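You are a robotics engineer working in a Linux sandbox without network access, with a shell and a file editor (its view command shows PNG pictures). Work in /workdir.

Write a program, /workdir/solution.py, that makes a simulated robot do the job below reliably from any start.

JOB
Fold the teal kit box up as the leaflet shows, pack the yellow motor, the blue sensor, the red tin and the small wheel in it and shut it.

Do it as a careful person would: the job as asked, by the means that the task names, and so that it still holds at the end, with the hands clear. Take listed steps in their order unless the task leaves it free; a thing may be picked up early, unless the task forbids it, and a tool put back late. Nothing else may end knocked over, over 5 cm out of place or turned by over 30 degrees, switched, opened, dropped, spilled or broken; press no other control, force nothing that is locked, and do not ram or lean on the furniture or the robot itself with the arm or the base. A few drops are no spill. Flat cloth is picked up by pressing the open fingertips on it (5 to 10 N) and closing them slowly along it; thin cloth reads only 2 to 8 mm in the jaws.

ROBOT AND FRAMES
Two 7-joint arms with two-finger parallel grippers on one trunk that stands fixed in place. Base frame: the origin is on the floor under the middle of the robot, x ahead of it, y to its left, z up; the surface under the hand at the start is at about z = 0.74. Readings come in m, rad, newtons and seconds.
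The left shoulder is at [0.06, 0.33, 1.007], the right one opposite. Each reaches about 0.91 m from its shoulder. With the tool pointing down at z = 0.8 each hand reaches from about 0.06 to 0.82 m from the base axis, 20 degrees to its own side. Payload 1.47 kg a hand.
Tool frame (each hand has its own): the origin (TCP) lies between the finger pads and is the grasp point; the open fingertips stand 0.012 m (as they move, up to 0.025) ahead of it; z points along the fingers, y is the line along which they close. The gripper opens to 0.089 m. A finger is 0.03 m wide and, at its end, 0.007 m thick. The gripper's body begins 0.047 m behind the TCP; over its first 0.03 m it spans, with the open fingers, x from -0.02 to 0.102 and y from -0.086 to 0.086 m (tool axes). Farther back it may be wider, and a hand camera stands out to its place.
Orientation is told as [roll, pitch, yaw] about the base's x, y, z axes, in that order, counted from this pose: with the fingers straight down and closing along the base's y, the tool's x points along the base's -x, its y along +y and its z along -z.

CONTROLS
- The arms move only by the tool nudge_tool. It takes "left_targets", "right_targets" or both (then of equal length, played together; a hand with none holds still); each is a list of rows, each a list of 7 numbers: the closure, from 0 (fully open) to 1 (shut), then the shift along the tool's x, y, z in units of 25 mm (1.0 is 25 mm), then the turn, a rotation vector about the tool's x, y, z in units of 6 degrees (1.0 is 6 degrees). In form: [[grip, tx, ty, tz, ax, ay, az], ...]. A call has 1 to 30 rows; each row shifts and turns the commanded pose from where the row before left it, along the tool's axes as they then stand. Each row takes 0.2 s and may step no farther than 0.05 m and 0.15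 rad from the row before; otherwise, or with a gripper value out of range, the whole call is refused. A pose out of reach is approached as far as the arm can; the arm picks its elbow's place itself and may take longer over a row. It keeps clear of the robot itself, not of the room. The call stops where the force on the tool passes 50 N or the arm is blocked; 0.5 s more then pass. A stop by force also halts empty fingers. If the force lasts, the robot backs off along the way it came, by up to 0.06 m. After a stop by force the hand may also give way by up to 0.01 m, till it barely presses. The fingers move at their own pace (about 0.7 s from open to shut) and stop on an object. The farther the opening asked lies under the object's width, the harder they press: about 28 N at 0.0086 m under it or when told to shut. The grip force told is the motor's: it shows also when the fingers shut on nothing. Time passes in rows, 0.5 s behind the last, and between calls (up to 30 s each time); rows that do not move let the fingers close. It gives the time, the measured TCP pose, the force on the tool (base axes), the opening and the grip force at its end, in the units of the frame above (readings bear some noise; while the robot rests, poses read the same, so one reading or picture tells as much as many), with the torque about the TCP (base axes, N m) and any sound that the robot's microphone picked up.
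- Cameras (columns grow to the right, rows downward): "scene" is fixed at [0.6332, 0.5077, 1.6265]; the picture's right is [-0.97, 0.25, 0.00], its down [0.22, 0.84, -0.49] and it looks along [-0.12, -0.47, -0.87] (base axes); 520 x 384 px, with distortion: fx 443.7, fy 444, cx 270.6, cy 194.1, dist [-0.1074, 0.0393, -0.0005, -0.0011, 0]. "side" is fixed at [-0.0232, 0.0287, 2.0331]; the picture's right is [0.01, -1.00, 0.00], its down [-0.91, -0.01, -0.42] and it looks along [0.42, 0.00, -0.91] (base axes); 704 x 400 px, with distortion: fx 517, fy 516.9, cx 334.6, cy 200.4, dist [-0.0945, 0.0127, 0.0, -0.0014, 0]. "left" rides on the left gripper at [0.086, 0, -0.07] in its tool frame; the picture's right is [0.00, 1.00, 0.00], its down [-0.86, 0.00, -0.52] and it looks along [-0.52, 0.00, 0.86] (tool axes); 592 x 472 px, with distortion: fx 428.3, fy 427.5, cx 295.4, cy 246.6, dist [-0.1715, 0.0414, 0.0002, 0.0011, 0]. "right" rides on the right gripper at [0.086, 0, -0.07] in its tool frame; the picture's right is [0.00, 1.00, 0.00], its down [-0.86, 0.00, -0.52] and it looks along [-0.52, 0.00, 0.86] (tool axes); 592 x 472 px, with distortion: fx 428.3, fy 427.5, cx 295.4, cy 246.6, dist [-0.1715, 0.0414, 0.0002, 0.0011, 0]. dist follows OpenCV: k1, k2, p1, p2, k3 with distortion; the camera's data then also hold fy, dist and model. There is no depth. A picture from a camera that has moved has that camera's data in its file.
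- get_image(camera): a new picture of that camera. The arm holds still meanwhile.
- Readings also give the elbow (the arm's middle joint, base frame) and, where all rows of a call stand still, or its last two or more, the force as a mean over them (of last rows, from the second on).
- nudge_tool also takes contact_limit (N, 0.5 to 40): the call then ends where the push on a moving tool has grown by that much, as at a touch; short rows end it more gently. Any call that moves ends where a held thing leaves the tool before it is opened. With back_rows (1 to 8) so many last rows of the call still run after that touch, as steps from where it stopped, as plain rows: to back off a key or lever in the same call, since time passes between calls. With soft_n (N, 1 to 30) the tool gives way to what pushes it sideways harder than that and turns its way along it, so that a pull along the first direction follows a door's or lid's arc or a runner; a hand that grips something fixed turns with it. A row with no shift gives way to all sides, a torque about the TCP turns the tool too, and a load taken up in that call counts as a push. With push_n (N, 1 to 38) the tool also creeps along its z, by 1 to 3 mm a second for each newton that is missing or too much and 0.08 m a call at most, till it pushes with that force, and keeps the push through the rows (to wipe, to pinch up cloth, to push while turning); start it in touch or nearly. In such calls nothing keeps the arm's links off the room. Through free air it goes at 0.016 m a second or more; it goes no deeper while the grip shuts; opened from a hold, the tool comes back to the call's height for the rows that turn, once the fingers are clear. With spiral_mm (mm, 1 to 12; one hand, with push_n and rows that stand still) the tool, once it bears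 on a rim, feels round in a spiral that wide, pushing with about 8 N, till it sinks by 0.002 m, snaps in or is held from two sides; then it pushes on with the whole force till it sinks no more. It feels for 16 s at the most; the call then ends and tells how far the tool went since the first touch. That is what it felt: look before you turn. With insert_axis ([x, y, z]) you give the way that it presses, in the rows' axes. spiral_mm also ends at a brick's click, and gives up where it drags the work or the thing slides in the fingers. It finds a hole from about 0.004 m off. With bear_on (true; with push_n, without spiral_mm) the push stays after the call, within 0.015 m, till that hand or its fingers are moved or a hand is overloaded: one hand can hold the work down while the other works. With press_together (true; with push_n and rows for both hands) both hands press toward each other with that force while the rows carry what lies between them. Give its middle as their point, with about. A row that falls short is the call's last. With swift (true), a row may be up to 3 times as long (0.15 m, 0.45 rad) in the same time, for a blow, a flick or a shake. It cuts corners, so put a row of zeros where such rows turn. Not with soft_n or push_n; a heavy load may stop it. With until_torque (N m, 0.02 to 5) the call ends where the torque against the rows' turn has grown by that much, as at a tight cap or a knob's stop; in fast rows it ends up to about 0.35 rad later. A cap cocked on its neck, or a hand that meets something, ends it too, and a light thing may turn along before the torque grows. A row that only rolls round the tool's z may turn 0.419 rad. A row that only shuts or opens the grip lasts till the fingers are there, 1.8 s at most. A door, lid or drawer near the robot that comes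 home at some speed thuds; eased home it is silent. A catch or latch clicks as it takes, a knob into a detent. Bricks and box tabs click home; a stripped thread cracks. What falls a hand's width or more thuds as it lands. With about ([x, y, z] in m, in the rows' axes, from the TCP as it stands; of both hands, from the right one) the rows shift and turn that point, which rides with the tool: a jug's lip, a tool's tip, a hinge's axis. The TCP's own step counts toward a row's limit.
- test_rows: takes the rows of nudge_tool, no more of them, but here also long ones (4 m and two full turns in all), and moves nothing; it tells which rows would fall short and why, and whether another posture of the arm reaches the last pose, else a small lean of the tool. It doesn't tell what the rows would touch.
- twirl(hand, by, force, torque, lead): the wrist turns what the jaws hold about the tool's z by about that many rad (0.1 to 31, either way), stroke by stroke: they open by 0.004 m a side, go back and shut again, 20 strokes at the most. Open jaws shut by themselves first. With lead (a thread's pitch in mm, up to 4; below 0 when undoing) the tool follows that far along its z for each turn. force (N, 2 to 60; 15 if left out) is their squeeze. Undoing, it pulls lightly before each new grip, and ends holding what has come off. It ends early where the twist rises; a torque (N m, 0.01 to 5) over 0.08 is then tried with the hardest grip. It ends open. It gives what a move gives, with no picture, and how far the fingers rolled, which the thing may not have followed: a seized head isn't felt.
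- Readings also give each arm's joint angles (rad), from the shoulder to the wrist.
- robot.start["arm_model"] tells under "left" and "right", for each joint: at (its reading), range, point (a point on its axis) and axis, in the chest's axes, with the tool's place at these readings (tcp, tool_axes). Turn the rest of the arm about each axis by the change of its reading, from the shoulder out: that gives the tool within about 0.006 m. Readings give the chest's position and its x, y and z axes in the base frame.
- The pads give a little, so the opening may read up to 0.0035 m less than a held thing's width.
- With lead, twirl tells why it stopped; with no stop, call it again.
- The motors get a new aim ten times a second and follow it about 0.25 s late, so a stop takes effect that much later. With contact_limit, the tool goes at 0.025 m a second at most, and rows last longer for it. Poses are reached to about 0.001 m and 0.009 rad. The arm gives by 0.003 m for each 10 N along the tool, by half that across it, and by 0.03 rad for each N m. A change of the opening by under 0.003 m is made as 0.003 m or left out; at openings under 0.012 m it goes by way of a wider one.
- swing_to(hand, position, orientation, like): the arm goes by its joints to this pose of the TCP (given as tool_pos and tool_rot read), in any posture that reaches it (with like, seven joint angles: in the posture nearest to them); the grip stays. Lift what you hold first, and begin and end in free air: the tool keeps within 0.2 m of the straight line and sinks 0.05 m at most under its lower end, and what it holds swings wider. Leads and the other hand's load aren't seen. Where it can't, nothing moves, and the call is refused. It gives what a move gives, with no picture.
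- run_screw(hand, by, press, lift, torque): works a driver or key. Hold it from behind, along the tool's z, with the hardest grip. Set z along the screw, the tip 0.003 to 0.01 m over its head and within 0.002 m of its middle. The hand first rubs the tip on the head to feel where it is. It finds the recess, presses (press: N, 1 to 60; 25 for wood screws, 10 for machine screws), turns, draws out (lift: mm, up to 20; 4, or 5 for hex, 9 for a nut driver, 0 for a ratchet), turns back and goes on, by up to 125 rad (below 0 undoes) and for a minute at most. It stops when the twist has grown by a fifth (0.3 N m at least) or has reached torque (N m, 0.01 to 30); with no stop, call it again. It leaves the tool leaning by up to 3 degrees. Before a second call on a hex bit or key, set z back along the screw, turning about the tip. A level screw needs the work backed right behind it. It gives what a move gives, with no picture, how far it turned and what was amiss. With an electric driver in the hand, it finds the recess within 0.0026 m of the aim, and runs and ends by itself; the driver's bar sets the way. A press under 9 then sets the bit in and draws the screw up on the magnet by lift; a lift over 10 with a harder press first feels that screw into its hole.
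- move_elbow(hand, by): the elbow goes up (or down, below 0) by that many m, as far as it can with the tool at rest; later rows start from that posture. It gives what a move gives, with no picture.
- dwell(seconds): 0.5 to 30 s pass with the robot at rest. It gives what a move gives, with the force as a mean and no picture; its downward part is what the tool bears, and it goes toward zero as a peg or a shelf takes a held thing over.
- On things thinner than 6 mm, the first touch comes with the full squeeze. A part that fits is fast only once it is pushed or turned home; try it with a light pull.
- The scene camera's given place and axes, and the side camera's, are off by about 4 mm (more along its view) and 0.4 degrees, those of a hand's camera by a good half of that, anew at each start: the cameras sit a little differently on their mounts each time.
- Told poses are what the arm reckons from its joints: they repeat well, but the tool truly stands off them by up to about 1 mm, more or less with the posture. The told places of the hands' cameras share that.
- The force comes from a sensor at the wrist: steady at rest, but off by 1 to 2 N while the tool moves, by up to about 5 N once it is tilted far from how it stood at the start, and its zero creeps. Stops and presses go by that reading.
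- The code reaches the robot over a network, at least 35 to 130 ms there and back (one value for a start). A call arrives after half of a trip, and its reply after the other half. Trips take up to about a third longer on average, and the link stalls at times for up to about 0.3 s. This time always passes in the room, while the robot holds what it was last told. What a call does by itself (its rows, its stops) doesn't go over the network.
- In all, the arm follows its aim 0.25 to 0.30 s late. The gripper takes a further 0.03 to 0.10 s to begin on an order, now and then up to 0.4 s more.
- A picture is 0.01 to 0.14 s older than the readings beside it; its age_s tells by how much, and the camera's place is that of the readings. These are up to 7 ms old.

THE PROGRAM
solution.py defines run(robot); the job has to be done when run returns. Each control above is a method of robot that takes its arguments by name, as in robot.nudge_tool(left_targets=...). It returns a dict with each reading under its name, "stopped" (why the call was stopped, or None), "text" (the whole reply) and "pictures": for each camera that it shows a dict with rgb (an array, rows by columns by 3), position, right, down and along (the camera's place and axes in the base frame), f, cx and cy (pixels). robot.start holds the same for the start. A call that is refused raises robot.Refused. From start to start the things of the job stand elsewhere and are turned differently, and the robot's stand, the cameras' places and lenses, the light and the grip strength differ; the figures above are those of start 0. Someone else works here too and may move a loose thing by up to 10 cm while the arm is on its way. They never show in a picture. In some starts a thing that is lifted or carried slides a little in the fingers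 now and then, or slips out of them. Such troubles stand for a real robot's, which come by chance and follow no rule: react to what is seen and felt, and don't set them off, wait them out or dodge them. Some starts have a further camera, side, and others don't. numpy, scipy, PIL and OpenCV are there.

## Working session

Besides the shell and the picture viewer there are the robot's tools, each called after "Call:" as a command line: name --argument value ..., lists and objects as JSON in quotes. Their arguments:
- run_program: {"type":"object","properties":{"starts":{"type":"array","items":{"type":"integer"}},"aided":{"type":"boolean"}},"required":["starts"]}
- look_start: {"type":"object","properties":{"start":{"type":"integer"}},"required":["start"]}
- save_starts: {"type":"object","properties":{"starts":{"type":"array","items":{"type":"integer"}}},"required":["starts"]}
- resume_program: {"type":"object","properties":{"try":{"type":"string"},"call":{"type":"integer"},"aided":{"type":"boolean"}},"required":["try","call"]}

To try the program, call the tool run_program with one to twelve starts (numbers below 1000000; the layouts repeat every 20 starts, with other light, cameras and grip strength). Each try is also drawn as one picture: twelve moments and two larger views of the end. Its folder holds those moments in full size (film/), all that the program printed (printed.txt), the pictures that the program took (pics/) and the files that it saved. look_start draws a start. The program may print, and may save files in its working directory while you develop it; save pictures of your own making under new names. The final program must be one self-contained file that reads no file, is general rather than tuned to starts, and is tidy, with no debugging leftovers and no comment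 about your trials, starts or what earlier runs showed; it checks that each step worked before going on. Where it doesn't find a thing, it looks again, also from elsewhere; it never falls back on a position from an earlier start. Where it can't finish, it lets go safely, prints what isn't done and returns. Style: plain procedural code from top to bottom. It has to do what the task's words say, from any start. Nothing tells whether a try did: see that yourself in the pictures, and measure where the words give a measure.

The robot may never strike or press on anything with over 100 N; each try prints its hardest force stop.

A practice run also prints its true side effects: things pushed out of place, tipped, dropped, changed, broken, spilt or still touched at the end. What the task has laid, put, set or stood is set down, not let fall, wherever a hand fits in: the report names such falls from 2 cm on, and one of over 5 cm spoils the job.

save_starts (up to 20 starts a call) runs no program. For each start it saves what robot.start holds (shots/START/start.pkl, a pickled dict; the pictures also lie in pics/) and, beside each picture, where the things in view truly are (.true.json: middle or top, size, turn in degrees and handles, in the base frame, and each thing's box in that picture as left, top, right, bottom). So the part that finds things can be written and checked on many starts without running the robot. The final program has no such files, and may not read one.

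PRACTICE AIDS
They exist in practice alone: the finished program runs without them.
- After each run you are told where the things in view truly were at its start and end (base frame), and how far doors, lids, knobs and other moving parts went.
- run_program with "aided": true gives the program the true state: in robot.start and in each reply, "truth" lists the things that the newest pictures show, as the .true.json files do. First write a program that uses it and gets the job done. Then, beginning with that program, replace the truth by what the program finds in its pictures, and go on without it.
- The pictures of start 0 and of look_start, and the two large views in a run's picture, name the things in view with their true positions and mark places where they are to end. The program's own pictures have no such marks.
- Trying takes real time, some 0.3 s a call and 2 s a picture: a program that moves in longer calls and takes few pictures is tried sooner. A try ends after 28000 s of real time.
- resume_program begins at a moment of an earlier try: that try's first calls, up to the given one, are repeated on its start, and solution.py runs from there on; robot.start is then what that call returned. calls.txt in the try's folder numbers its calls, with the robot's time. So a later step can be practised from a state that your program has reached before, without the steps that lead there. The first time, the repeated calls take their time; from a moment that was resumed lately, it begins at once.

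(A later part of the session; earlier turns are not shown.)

```bash
cd /workdir && ls && wc -l src/*.py && cat dev/mk.py
```

```text
dev
pics
runs
shots
solution.py
src
src_044
src_045
start0
  125 src/a_model.py
  239 src/b_vision.py
  229 src/c_motion.py
  362 src/e_fold.py
  145 src/f_pack.py
   62 src/g_main.py
 1162 total
#!/usr/bin/env python3
"""mk.py [cheat] [last=step] [from=try:step]: build dev solution.py;  mk.py final: build the plain one"""
import sys,glob,base64,pickle
src=''.join(open(f).read() for f in sorted(glob.glob('/workdir/src/*.py')))
A=dict((a.split('=')+[1])[:2] for a in sys.argv[1:])
if 'final' in A: code=src
else:
    res='None'; first=None
    if 'from' in A:
        t,first=A['from'].split(':')
        f=glob.glob(f'/workdir/runs/{t}*/**/mark_{first}.pkl',recursive=True)[0]
        d=open(f,'rb').read(); res=repr(base64.b64encode(d).decode()); print('try',f.split('/')[3],'call',pickle.loads(d)[0])
    code=src+f'\nRESUME={res}\nFIRST={first!r}\nLAST={A.get("last")!r}\nCHEAT={"cheat" in A}\n'+open('/workdir/dev/head.py').read()
    if 'extra' in A: code+=open('/workdir/dev/'+A['extra']).read()
compile(code,'solution.py','exec'); open('/workdir/solution.py','w').write(code)
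```

```bash
cd /workdir && cat src/a_model.py src/c_motion.py
```

```text
"""Fold the teal kit box as its leaflet shows, pack the four parts in it and shut it.

Lengths are in mm and angles in degrees.  The box frame has its origin on the table under the middle
of the box's floor; X points to the side wall far from the robot, Y to the front wall and Z up.
"""
from functools import partial

import cv2
import numpy as np
from scipy.optimize import least_squares
from scipy.spatial.transform import Rotation

LEFT, RIGHT = "left", "right"
HANDS = (LEFT, RIGHT)
FAR, NEAR = 1, -1
FRONT, BACK = 1, -1
SIDE_NAME = {FAR: "far", NEAR: "near"}
END_NAME = {FRONT: "front", BACK: "back"}

MOTOR, SENSOR, TIN, WHEEL = "yellow motor", "blue sensor", "red tin", "small wheel"
PARTS = {  # colour, the height at which that shows, length, width, place in the box
    MOTOR: ("yellow", 10, 63, 32, (-38, -32)),
    SENSOR: ("blue", 6, 48, 24, (-38, 36)),
    TIN: ("red", 16, 44, 44, (26, -36)),
    WHEEL: ("yellow", 18, 54, 54, (25, 28)),
}

state = {}


class Setback(Exception):
    """A step did not work."""


def succeeds(action, *arguments):
    try:
        action(*arguments)
        return True
    except (Setback, state["robot"].Refused) as trouble:
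        print(trouble)
        return False


# ---------------------------------------------------------------- geometry

def sin(angle):
    return np.sin(np.radians(angle))


def cos(angle):
    return np.cos(np.radians(angle))


def vec(*values):
    return np.array(values, float)


def toward(heading):
    return vec(cos(heading), sin(heading), 0)


def turn(axis, angle):
    """Rotation matrix about a unit axis."""
    return Rotation.from_rotvec(np.asarray(axis, float) * np.radians(angle)).as_matrix()


X, Y, Z = np.eye(3)
CARD = 2.6
SIDE_X, FRONT_Y, BACK_Y, LID_Y, FLAP_Y, WING_X = 94.0, 81.6, -81.6, -134.7, -287.5, 89.5
RIM_Y, INNER_Y = 135.7, 141.2


def mirrored(half):
    return half + [(-x, y) for x, y in reversed(half)]


def blank_panels():
    """The flat blank: name -> (parent, point on the crease, direction away from it, outline)."""
    panels = {
        "floor": (None, (0, 0), (0, 0), mirrored([(SIDE_X, BACK_Y), (SIDE_X, FRONT_Y)])),
        "front": ("floor", (0, FRONT_Y), (0, 1), mirrored([(96.3, FRONT_Y), (96.3, RIM_Y)])),
        "rim": ("front", (0, RIM_Y), (0, 1), mirrored([(91.7, RIM_Y), (91.7, INNER_Y)])),
        "inner": ("rim", (0, INNER_Y), (0, 1), mirrored(
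            [(91.7, INNER_Y), (88.5, 194), (69.5, 194), (67, 197), (36.5, 197), (34, 194)])),
        "back": ("floor", (0, BACK_Y), (0, -1), mirrored([(94.3, LID_Y), (94.3, BACK_Y)])),
        "lid": ("back", (0, LID_Y), (0, -1), mirrored([(90.5, FLAP_Y), (90.5, LID_Y)])),
        "flap": ("lid", (0, FLAP_Y), (0, -1), mirrored([(73.3, -332), (84.7, FLAP_Y)])),
    }
    for s, end in SIDE_NAME.items():
        for name, parent, crease, away, outline in (
            ("side", "floor", (SIDE_X, 0), (1, 0),
             [(SIDE_X, -78), (147.3, -78), (147.3, 79), (SIDE_X, 79)]),
            ("front ear", end + " side", (0, 79), (0, 1),
             [(97.5, 79), (145.5, 79), (145.5, 119), (135.5, 139), (97.5, 139)]),
            ("back ear", end + " side", (0, -78), (0, -1),
             [(97.5, -78), (145.5, -78), (145.5, -117), (135.5, -137.3), (97.5, -137.3)]),
            ("wing", "lid", (WING_X, 0), (1, 0),
             [(WING_X, -140.3), (98, -142), (109, -147.5), (120, -160), (128.5, -174), (135, -189),
              (135, -263), (WING_X, -280)]),
        ):
            panels[end + " " + name] = (parent, (s * crease[0], crease[1]), (s * away[0], away[1]),
                                        [(s * x, y) for x, y in outline])
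    return panels


PANELS = blank_panels()


def panel_frames(folds):
    """For each panel the turn and shift that take it from the flat blank to its folded place."""
    frames = {"floor": (np.eye(3), np.zeros(3))}
    for name, (parent, crease, away, _) in PANELS.items():
        if parent:
            rot, shift = frames[parent]
            pivot = vec(*crease, CARD / 2)
            fold = turn((away[1], -away[0], 0), folds.get(name, 0))
            frames[name] = (rot @ fold, shift + rot @ (pivot - fold @ pivot))
    return frames


def box_axes(box=None):
    """Turn and origin of the box frame in the base frame."""
    box = box or state["box"]
    return turn(Z, box["yaw"]), vec(box["x"], box["y"], state["table"])


# ---------------------------------------------------------------- moving the hands

OPEN = 88.8
TOOL_DOWN = np.diag([-1.0, 1.0, -1.0])
SHOULDER = {LEFT: vec(60, 330, 1007), RIGHT: vec(60, -330, 1007)}
OWN_SIDE = {LEFT: 1, RIGHT: -1}
OTHER = {LEFT: RIGHT, RIGHT: LEFT}
STIFFNESS = 1.7  # N for each mm that a hand is held off its aim


def upright(heading):
    """Fingers straight down, with the hand's camera toward this heading (0 is X, 90 is Y)."""
    return turn(Z, heading - 180) @ TOOL_DOWN


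def lean(heading, angle):
    """The turn that tips the top of a tool toward this heading."""
    return turn(toward(heading + 90), angle)


def tip(width, finger=0, edge=0):
    """In tool axes: the middle of the fingertips, or of one pad's end.  They advance as they close."""
    return vec(edge, finger * width / 2, np.sqrt(55 ** 2 - (width / 2 - 9) ** 2) - 29.9)


def station(place, rot, width, finger=0, edge=0):
    """The TCP's pose and the opening that put the fingertips at a place of the box frame."""
    axes, origin = box_axes()
    return origin + axes @ (place - rot @ tip(width, finger, edge)), axes @ rot, width


def measured(hand):
    reading = state["reading"]
    rot = Rotation.from_euler("xyz", reading[hand + "_tool_rot"]).as_matrix() @ TOOL_DOWN
    return 1000 * np.array(reading[hand + "_tool_pos"]), rot


def opening(hand):
    return 1000 * state["reading"][hand + "_opening"]


def fingertip(hand, finger=0, edge=0):
    """Where the fingertips are in the box frame."""
    axes, origin = box_axes()
    position, rot = measured(hand)
    return axes.T @ (position + rot @ tip(opening(hand), finger, edge) - origin)


def force(hand):
    """The force on the tool, in the box frame."""
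    return box_axes()[0].T @ np.array(state["reading"][hand + "_contact_force"])


def closure(width):
    return float(np.clip(1 - width / OPEN, 0, 1))


def nudge(hand, rows, **options):
    state["reading"] = state["robot"].nudge_tool(**{hand + "_targets": rows}, **options)
    state["heard"] += state["reading"]["text"]
    return state["reading"]["stopped"]


def wait(seconds):
    state["reading"] = state["robot"].dwell(seconds=seconds)


def between(a, b, share):
    swing = Rotation.from_matrix(a[1].T @ b[1]).as_rotvec()
    return (a[0] + share * (b[0] - a[0]), a[1] @ Rotation.from_rotvec(share * swing).as_matrix(),
            a[2] + share * (b[2] - a[2]))


def angle_between(a, b):
    return np.degrees(Rotation.from_matrix(a.T @ b).magnitude())


def rows_along(path):
    return [[closure(b[2]), *map(float, a[1].T @ (b[0] - a[0]) / 25),
             *map(float, Rotation.from_matrix(a[1].T @ b[1]).as_rotvec(degrees=True) / 6)]
            for a, b in zip(path, path[1:])]


def move(hand, *stations, step=30, **options):
    """Take a hand through the stations in short rows.  Tells whether a contact limit ended that."""
    path = [state["aim"][hand]]
    for goal in stations:
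        last = path[-1]
        count = max(np.linalg.norm(goal[0] - last[0]) / step, angle_between(last[1], goal[1]) / 7,
                    abs(goal[2] - last[2]) / 20, 1)
        count = int(np.ceil(count - 0.01))
        path += [between(last, goal, (i + 1) / count) for i in range(count)]
    while len(path) > 1:
        part = path[:31]
        stopped = nudge(hand, rows_along(part), **options)
        if not stopped:
            state["aim"][hand], path = part[-1], path[len(part) - 1:]
            continue
        position, rot = measured(hand)
        passed = [(row, between(a, b, share)) for row, (a, b) in enumerate(zip(part, part[1:]))
                  for share in np.linspace(0, 1, 21)]
        row, nearest = min(passed, key=lambda entry: np.linalg.norm(entry[1][0] - position))
        on_line = "row's line" in state["reading"]["text"]
        state["aim"][hand] = nearest if on_line else (position, rot, nearest[2])
        if "left the tool" in stopped and not state["carrying"]:
            path = [state["aim"][hand]] + path[row + 1:]
        elif "contact_limit" in options and "left the tool" not in stopped:
            return True
        else:
            raise Setback(f"the {hand} hand was stopped: {stopped}")
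    return False


def shifted(hand, shift, width=None):
    """The hand's present aim, shifted in the box frame."""
    position, rot, now = state["aim"][hand]
    return position + box_axes()[0] @ shift, rot, now if width is None else width


def set_grip(hand, width):
    move(hand, shifted(hand, np.zeros(3), width))


def swing(hand, position, rot):
    """Go by the joints to a pose in free air, with the elbow up."""
    reach = position - SHOULDER[hand]
    bearing = np.arctan2(reach[1], reach[0])
    roll = (bearing - np.arctan2(rot[1, 0], rot[0, 0]) + np.pi) % (2 * np.pi) - np.pi
    sign = -OWN_SIDE[hand]
    state["reading"] = state["robot"].swing_to(
        hand=hand, position=list(map(float, position / 1000)),
        orientation=list(map(float, Rotation.from_matrix(rot @ TOOL_DOWN).as_euler("xyz"))),
        like=[float(sign * bearing), 0.3, 0.0, 1.9, 0.0, 1.0, float(sign * roll)])
    state["aim"][hand] = (position, rot, state["aim"][hand][2])


def push(hand, newtons, way, **options):
    _, rot, width = state["aim"][hand]
    nudge(hand, [[closure(width), 0, 0, 0, 0, 0, 0]] * 6, push_n=newtons,
          insert_axis=list(map(float, rot.T @ way / np.linalg.norm(way))), **options)


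def press(hand, newtons, bias=(0, 0, 0)):
    """Bear down by stages on what the hand touches and keep that push.

    The arm yields away from its shoulder under load, so the push leans toward it."""
    home = (SHOULDER[hand] - measured(hand)[0]) * [1, 1, 0]
    state["pressing"][hand] = 0.47 * home / np.linalg.norm(home) - Z + box_axes()[0] @ bias
    for share in (0.4, 0.75, 1):
        push(hand, share * newtons, state["pressing"][hand], bear_on=True)
    if force(hand)[2] < newtons / 2:
        raise Setback(f"the {hand} hand does not bear on the box")


def rise(hand, height=110):
    """Ease off a kept push and lift the fingertips straight up to this height."""
    if hand in state["pressing"]:
        push(hand, 2, state["pressing"].pop(hand))
    for _ in range(2):
        state["aim"][hand] = (*measured(hand), state["aim"][hand][2])
        gap = height - fingertip(hand)[2]
        if gap > 3:
            move(hand, shifted(hand, min(gap, 10) * Z), shifted(hand, gap * Z), step=20)


def travel(hand, goal, height=110):
    """Go up, across above the box and gently down to a station."""
    rise(hand, height)
    drop = height - (goal[0][2] + goal[1][2] @ tip(goal[2]) - state["table"])
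    move(hand, (goal[0] + max(drop, 0) * Z, *goal[1:]), step=40)
    if drop > 0 and move(hand, goal, step=10, contact_limit=8):
        raise Setback(f"something is under the {hand} hand")
    if np.linalg.norm(measured(hand)[0] - goal[0]) > 6:
        raise Setback(f"the {hand} hand did not reach its place")


def touch_down(hand, place, rot, edge=0, margin=8):
    """Set the shut fingertips on what lies at a place."""
    travel(hand, station(place + (margin + 2) * Z, rot, 0, edge=edge))
    if not move(hand, station(place - margin * Z, rot, 0, edge=edge), step=2, contact_limit=3):
        raise Setback(f"the {hand} hand found nothing to bear on")


def parking(hand):
    return vec(400, 340 * OWN_SIDE[hand], state["table"] + 290), upright(90 * OWN_SIDE[hand])


def park(hand):
    """Take a hand up and aside, and let its arm take its usual posture again."""
    position, rot = parking(hand)
    rise(hand, 130)
    move(hand, (position, rot, state["aim"][hand][2]), step=40)
    succeeds(swing, hand, position, rot)


# ---------------------------------------------------------------- looking

def snap(camera):
    return prepare(state["robot"].get_image(camera=camera)["pictures"][camera], camera)


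def look(hand, x, y, height, heading):
    """A picture from a hand that stands, fingers down, at this place of the box frame."""
    goal = station(vec(x, y, height), upright(heading), OPEN)
    rise(hand, min(height, 130))
    move(hand, goal, goal, goal, step=40)
    return snap(hand)


def locate(hand, spot, *panels):
    """Measure the box's pose and these panels' angles.  Tells how far the box lay from where it was thought."""
    before = state["box"]
    x, y, height, heading = spot
    for higher, turned in ((0, 0), (60, 0), (100, -30 * OWN_SIDE[hand])):
        view = look(hand, x, y, height + higher, heading + turned)
        box = before
        for searched in (False, True):
            if searched:
                box = search_box([view, snap("scene")], before, before["yaw"] + np.arange(-45, 46, 3))
            box = fit_box([view], box)
            for name in panels:
                box[name] = scan_fold([view], box, name)
            box = fit_box([view], box, panels)
            if fits(view, box):
                state.update(box=box, view=view)
                return np.hypot(box["x"] - before["x"], box["y"] - before["y"])
    raise Setback("the box is not seen as it should be")
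```

```bash
cd /workdir && cat src/e_fold.py
```

```text
# ---------------------------------------------------------------- finding the blank

def survey():
    """Find the flat blank, feel the table's height and learn how the hands' cameras sit."""
    for hand in HANDS:
        swing(hand, *parking(hand))
    for heading in (90, 45, 0):
        if heading != 90:
            for hand in HANDS:
                position, _ = parking(hand)
                move(hand, (position + 80 * X, upright(heading * OWN_SIDE[hand]), OPEN), step=40)
        views = [snap(camera) for camera in (LEFT, RIGHT, "scene")]
        state["box"] = fit_box(views, search_box(views, {}, range(-180, 180, 4)))
        if sum(agreement(view, state["box"])[0] for view in views) > 60:
            break
    else:
        raise Setback("the blank was not found")
    touch_down(RIGHT, CARD * Z, upright(-90 - state["box"]["yaw"] / 2), margin=35)
    state["table"] += fingertip(RIGHT)[2] - CARD
    touched = vec(state["box"]["x"], state["box"]["y"])
    views = []
    for hand, y in ((RIGHT, -230), (LEFT, 100)):
        views += [look(hand, 0, y, 240, 90 * OWN_SIDE[hand]), look(hand, 70, y / 2, 270, 0)]
        park(hand)
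    box = fit_box(views, search_box(views, {}, state["box"]["yaw"] + np.arange(-45, 46, 3)), cameras=HANDS)
    if not all(fits(view, box) for view in views):
        raise Setback("the pictures of the blank do not agree")
    if np.linalg.norm(touched - (box["x"], box["y"])) > 60:
        raise Setback("the blank has been moved")
    state["box"] = box
    state["edge"] = find_table_edge(views) or box["x"] - 190


# ---------------------------------------------------------------- folding

# Where a hand stands to look: X, Y, height and heading.
OVERVIEW = (0, 130, 260, 90)
FRONT_VIEW = (0, 150, 220, 90)
LID_VIEW = (110, -170, 320, 0)


def hold_down(hand, x, y, crosswise=False):
    """Pin the card to the table with the shut fingers, leaning to the hand's own side."""
    heading = 90 * OWN_SIDE[hand] - state["box"]["yaw"] / 2
    touch_down(hand, vec(x, y, CARD), lean(heading, 25) @ upright(0 if crosswise else heading),
               0 if crosswise else 15)
    press(hand, 34)


def hold_rim(newtons):
    """Pin the box by the rim of its front wall, clear of the lid's way."""
    touch_down(LEFT, vec(0, 76, 59), lean(90, 22) @ upright(90), -15)
    press(LEFT, newtons, -0.25 * Y)


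def confirm_place(hand, spot, *panels):
    """With the box pinned, make sure that it lay where the holding hand went for it."""
    if locate(hand, spot, *panels) > 8:
        raise Setback("the box has been moved")


def angle_of(panel):
    return state["box"].get(panel, 0)


def require(panel, least):
    if angle_of(panel) < least:
        raise Setback(f"the {panel} stands at only {angle_of(panel):.0f} degrees")


def confirm_fold(hand, spot, panel, usual, least, *loose):
    """Look at a panel just folded, and at loose ones that ride on it."""
    state["box"][panel] = usual
    locate(hand, spot, panel, *loose)
    require(panel, least)


def confirm_ears(hand, spot, end):
    ears = [ear(side, end) for side in (NEAR, FAR)]
    state["box"].update(dict.fromkeys(ears, 90))
    locate(hand, spot, "near side", "far side")
    state["box"].update({name: ear_angle(state["view"], name) for name in ears})
    for name in ears:
        require(name, 70)


def panel_arc(camera, crease, outward):
    """Stations of the outer pad's end round a crease, by fold angle, radius and the tool's lean."""
    finger = 1 if cos(camera - 90 - outward) > 0 else -1

    def at(fold, radius, tilt, width=OPEN):
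        place = crease + radius * (cos(fold) * toward(outward) + sin(fold) * Z)
        return station(place, lean(outward, tilt) @ upright(camera), width, finger)
    return at, finger


def lift_edge(hand, camera, crease, outward, length, tilt=22, most=16, clear=8):
    """Press an open finger on a flat panel's edge and lift that by friction, until the pad is behind it."""
    at, finger = panel_arc(camera, crease + 8 * Z, outward)
    travel(hand, at(0, length + clear, 3))
    if not move(hand, shifted(hand, -13 * Z), step=2, contact_limit=2):
        raise Setback("there is no table beside the card's edge")
    at, _ = panel_arc(camera, vec(*crease[:2], fingertip(hand, finger)[2] - 0.3), outward)
    move(hand, at(0, length + clear - 1, 3), at(0, length - 5, 3), step=2)
    radius, reached = length - 5, 0
    for fold, newtons in ((0, 10), (7, 13), (15, 16), (27, 16)):
        move(hand, *[at(a, radius, 3) for a in np.linspace(reached, fold, 5)[1:]])
        reached = fold
        for _ in range(2):
            missing = min(newtons, most) - np.hypot(force(hand) @ toward(outward), force(hand)[2] * (fold > 0))
            if missing > 1 and radius > length - 17:
                radius -= min(missing / STIFFNESS, 4)
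                move(hand, at(fold, radius, 3), step=1.5)
    move(hand, *[at(a, np.interp(a, (40, 70), (radius, length - 10)), np.interp(a, (27, 43), (3, tilt)))
                 for a in np.linspace(30, 70, 14)], step=6)


def fold_panel(hand, spot, panel, camera, crease, length, angle, least, tilt=22, width=OPEN, loose=()):
    """Hold a panel folded to this angle; its crease keeps three fifths of that.  Bend it on if it sinks back."""
    outward = np.degrees(np.arctan2(*PANELS[panel][2][::-1]))
    at, finger = panel_arc(camera, crease + CARD / 2 * Z, outward)

    def arc(first, last, count):
        return [at(fold, length - 9, tilt, np.interp(fold, (70, 100), (OPEN, width)))
                for fold in np.linspace(first, last, count)]
    for goal in (angle, angle + 1):
        if angle_of(panel) < 30:
            lift_edge(hand, camera, crease, outward, length, tilt)
        else:
            travel(hand, at(25, length + 10, tilt))
        aim = goal - 3
        move(hand, *arc(55 if angle_of(panel) >= 30 else 75, aim, 14), step=8)
        for _ in range(10):
            wait(3)
            reached = fingertip(hand, finger) - crease - CARD / 2 * Z
            missing = goal - np.degrees(np.arctan2(reached[2], reached @ toward(outward)))
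            if missing < 1:
                break
            aim += np.clip(min(0.7 * missing, 15 - np.linalg.norm(force(hand))), 0, 6)
            move(hand, *arc(aim, aim, 1), step=2)
        wait(15)
        move(hand, *arc(aim, min(55, angle / 2), 10), step=10)
        state["box"].update({**dict.fromkeys(loose, -15), panel: 0.6 * angle})
        locate(hand, spot, panel, *loose)
        if angle_of(panel) >= least + 2:
            break
    require(panel, least)


def ear(side, end):
    return f"{SIDE_NAME[side]} {END_NAME[end]} ear"


def wall(side):
    return SIDE_NAME[side] + " side"


def fold_side(side):
    """One hand pins the floor while the other folds a side wall up."""
    yaw = state["box"]["yaw"]
    hand = LEFT if side == NEAR and yaw < 8 or side == FAR and yaw > 8 else RIGHT
    own = OWN_SIDE[hand]
    spot = (side * 40, own * 150, 220, 90 * own)
    hold_down(OTHER[hand], -side * 30, -own * 28)
    confirm_place(hand, spot)
    fold_panel(hand, spot, wall(side), 90 * own, vec(side * SIDE_X, own * 35, 0), 53.3, 152, 86.5,
               loose=(ear(side, FRONT), ear(side, BACK)))
    park(hand)
    park(OTHER[hand])


FRONT_GRIP = (vec(50, 78.6, 17), lean(0, 10) @ upright(0))


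def slide_box(y):
    """Pinch a standing wall and slide the box to where both hands reach all of it, square to the robot."""
    side = max((NEAR, FAR), key=lambda side: angle_of(wall(side)))
    place, rot = FRONT_GRIP if state["locked"] else (vec(side * SIDE_X, 0, 30), upright(90))
    travel(LEFT, station(place, rot, 45))
    move(LEFT, station(place, rot, 0))
    set_grip(LEFT, 0)
    state["box"].update(x=state["edge"] + 174, y=y, yaw=0)
    move(LEFT, station(place + Z, rot, 0), step=8)


def bring_box(y):
    """Slide the box to its working place, unless it is there."""
    for last_look in (False, False, True):
        box = state["box"]
        if np.hypot(box["x"] - state["edge"] - 174, box["y"] - y) < 15 and abs(box["yaw"]) < 5:
            return
        if last_look:
            raise Setback("the box did not follow the hand")
        slide_box(y)
        set_grip(LEFT, 40)
        locate(LEFT, OVERVIEW)
        park(LEFT)


def fold_sides():
    """The near wall goes first, unless it lies too close to the table's edge for a finger to get at it."""
    while todo := [side for side in (NEAR, FAR) if angle_of(wall(side)) < 86.5]:
        if len(todo) == 1:
            bring_box(-100)
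        rot, origin = box_axes()
        room = min((origin + rot @ vec(-147, y, 0))[0] for y in (35, -35)) - state["edge"]
        fold_side(todo[0] if room > 20 else todo[-1])


def fold_ear(hand, side, end):
    """Sweep the shut fingertips round an ear's crease, low down, until it lies near its side wall."""
    def at(fold):
        along, normal = vec(-side * sin(fold), end * cos(fold), 0), vec(side * cos(fold), end * sin(fold), 0)
        place = vec(side * (SIDE_X + 1), end * 79, 14) + 40 * along \
            + (1.3 + 15 * abs(cos(fold)) + 7 * abs(sin(fold))) * normal
        rot = lean(90 - 90 * side, np.interp(fold, (60, 160), (0, -8))) @ lean(90 * end, 24 * max(sin(fold), 0))
        return station(place, rot @ upright(0), 0)
    travel(hand, at(-62), 85)
    move(hand, *[at(fold) for fold in np.linspace(-50, 160, 22)], step=8)
    wait(3)
    move(hand, *[at(fold) for fold in np.linspace(150, 60, 8)], step=12)


def square_side(side):
    """Push a side wall upright; its crease's friction then keeps it at the steep end of its play."""
    at, _ = panel_arc(90, vec(side * SIDE_X, 45, CARD / 2), 90 - 90 * side)
    travel(LEFT, at(50, 52, 10), 85)
    move(LEFT, *[at(fold, 44, 10) for fold in (60, 75, 90)], step=5)
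    move(LEFT, at(75, 46, 10), at(55, 52, 10), step=3)


def pin_for_front():
    bring_box(-100)
    hold_down(RIGHT, 0, -60)
    confirm_place(LEFT, FRONT_VIEW)


def fold_front_ears():
    pin_for_front()
    for side in (NEAR, FAR):
        fold_ear(LEFT, side, FRONT)
    for side in (NEAR, FAR):
        square_side(side)
    confirm_ears(LEFT, FRONT_VIEW, FRONT)


def raise_front_wall():
    if angle_of("front") < 20:
        pin_for_front()
        lift_edge(LEFT, 0, vec(0, 138.5, 0), 90, 55.5)
        at, _ = panel_arc(0, vec(0, FRONT_Y, CARD / 2), 90)
        move(LEFT, *[at(fold, np.interp(fold, (35, 70), (86, 93)), 22) for fold in np.linspace(35, 105, 18)], step=9)
        move(LEFT, *[at(fold, 95, 22) for fold in np.linspace(100, 45, 8)], step=14)
        state["box"]["inner"] = 29
        confirm_fold(LEFT, (60, 170, 230, 0), "front", 33, 20, "rim", "inner")


def roll_inner_wall():
    """Raise the front wall with one finger and roll the inner wall over it, while the other finger backs it."""
    def at(y, z, tilt, outer_y):
        return station(vec(45, y, z), lean(90, tilt) @ upright(0), (outer_y - y) / cos(tilt), 1)

    def over(fold):
        y = np.interp(fold, (40, 65, 85, 135, 180), (85, 84, 93, 87, 77)) - 42 * sin(fold) + 1.3 * cos(fold)
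        z = np.interp(fold, (140, 180), (60, 57)) + 42 * cos(fold) + 1.3 * sin(fold)
        outer_y = max(y + 40, 90) if fold < 90 else np.interp(fold, (90, 135, 180), (90, 88, 84))
        return at(y, z, np.interp(fold, (80, 150), (30, 0)), outer_y)
    if state["rolled"]:
        travel(LEFT, at(95, 76, 30, 147), 125)
        move(LEFT, at(34, 76, 30, 86), step=5)
    else:
        rising = [(FRONT_Y + 94 * cos(fold), 94 * sin(fold)) for fold in np.linspace(40, 100, 13)]
        travel(LEFT, at(178, 58, 30, 222), 125)
        move(LEFT, *[at(y, z, 30, y + 44) for y, z in rising], step=9)
        move(LEFT, *[over(fold) for fold in np.linspace(40, 79, 6)], step=4)
    state["rolled"] = True
    state["box"].update(front=50, rim=35, inner=74)  # where it springs back to if it is let go
    move(LEFT, *[over(fold) for fold in np.linspace(86, 180, 13)], step=4)
    move(LEFT, station(*FRONT_GRIP, 0))
    set_grip(LEFT, 0)


def press_tabs(newtons):
    """Both hands bear on the doubled wall: the left that pinches it, and the right on its rim."""
    move(LEFT, station(*FRONT_GRIP, 0))
    touch_down(RIGHT, vec(-62, 77, 58), lean(180, 20) @ upright(-90))
    press(RIGHT, newtons, -0.25 * Y)
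    for _ in range(7):
        if "click" in state["heard"] or force(LEFT)[2] > 33:
            break
        move(LEFT, shifted(LEFT, -4 * Z), step=1)


def lock_front_wall():
    if state["locked"]:
        return
    pin_for_front()
    roll_inner_wall()
    state["heard"] = ""
    for newtons in (32, 36, 30, 38):
        succeeds(press_tabs, newtons)
        if "click" in state["heard"]:
            break
    else:
        raise Setback("the tabs did not click into their slots")
    state["locked"] = True
    state["box"].update(front=90, rim=90, inner=90)
    set_grip(LEFT, 30)
    wait(3)


def fold_back_ears():
    """Slide the box leftward by its front wall and keep hold of it while the back ears go in."""
    spot = (0, -200, 220, -90)
    locate(LEFT, OVERVIEW)
    slide_box(0)
    confirm_place(RIGHT, spot)
    for side in (NEAR, FAR):
        fold_ear(RIGHT, side, BACK)
    confirm_ears(RIGHT, spot, BACK)


def fold_lid_edges():
    """The wings are set upright so that they find their own way in; the flap keeps its spring to hold the lid."""
    spot = (0, -330, 210, -90)
    bring_box(0)
    hold_down(LEFT, 0, -160, crosswise=True)
    confirm_place(RIGHT, spot)
    for side in (FAR, NEAR):
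        wing = SIDE_NAME[side] + " wing"
        if angle_of(wing) < 89.5:
            fold_panel(RIGHT, spot, wing, -90, vec(side * WING_X, -238, 0), 45.5, 156, 89.5, 11 + 11 * side, 32)
    fold_panel(RIGHT, spot, "flap", 0, vec(0, FLAP_Y, 0), 44.5, 97, 45)


def raise_back_wall():
    """Lift the lid by its far end, then push the back wall up at the lid's root, the hand beside the lid."""
    bring_box(0)
    hold_rim(30)
    confirm_place(RIGHT, LID_VIEW)
    if angle_of("lid") < 20:
        crease, length = vec(0, LID_Y, 0), LID_Y - FLAP_Y + 1.5
        lift_edge(RIGHT, 0, crease, -90, length, most=8, clear=40)
        at, _ = panel_arc(0, crease, -90)
        move(RIGHT, at(80, length - 10, 22), step=8)
        wait(10)
        move(RIGHT, *[at(fold, length - 10, 22) for fold in np.linspace(75, 40, 6)], at(25, length + 45, 22), step=10)
        rise(RIGHT, 170)
        confirm_fold(RIGHT, LID_VIEW, "lid", 32, 20)

    def behind(angle, radius):
        place = vec(72, BACK_Y - radius * cos(angle), 1.3 + radius * sin(angle))
        return station(place, lean(-90, 33) @ upright(-90), OPEN, 1, -15)
    travel(RIGHT, behind(6, 225), 170)
    move(RIGHT, behind(15, 68), step=8)
    move(RIGHT, *[behind(angle, 66) for angle in np.linspace(19, 104, 18)], step=3)
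    wait(15)
    move(RIGHT, *[behind(angle, 66) for angle in np.linspace(104, 45, 10)], behind(35, 130), step=5)
    rise(RIGHT, 260)
    state["box"]["lid"] = 37
    confirm_fold(RIGHT, LID_VIEW, "back", 50, 35, "lid")
```

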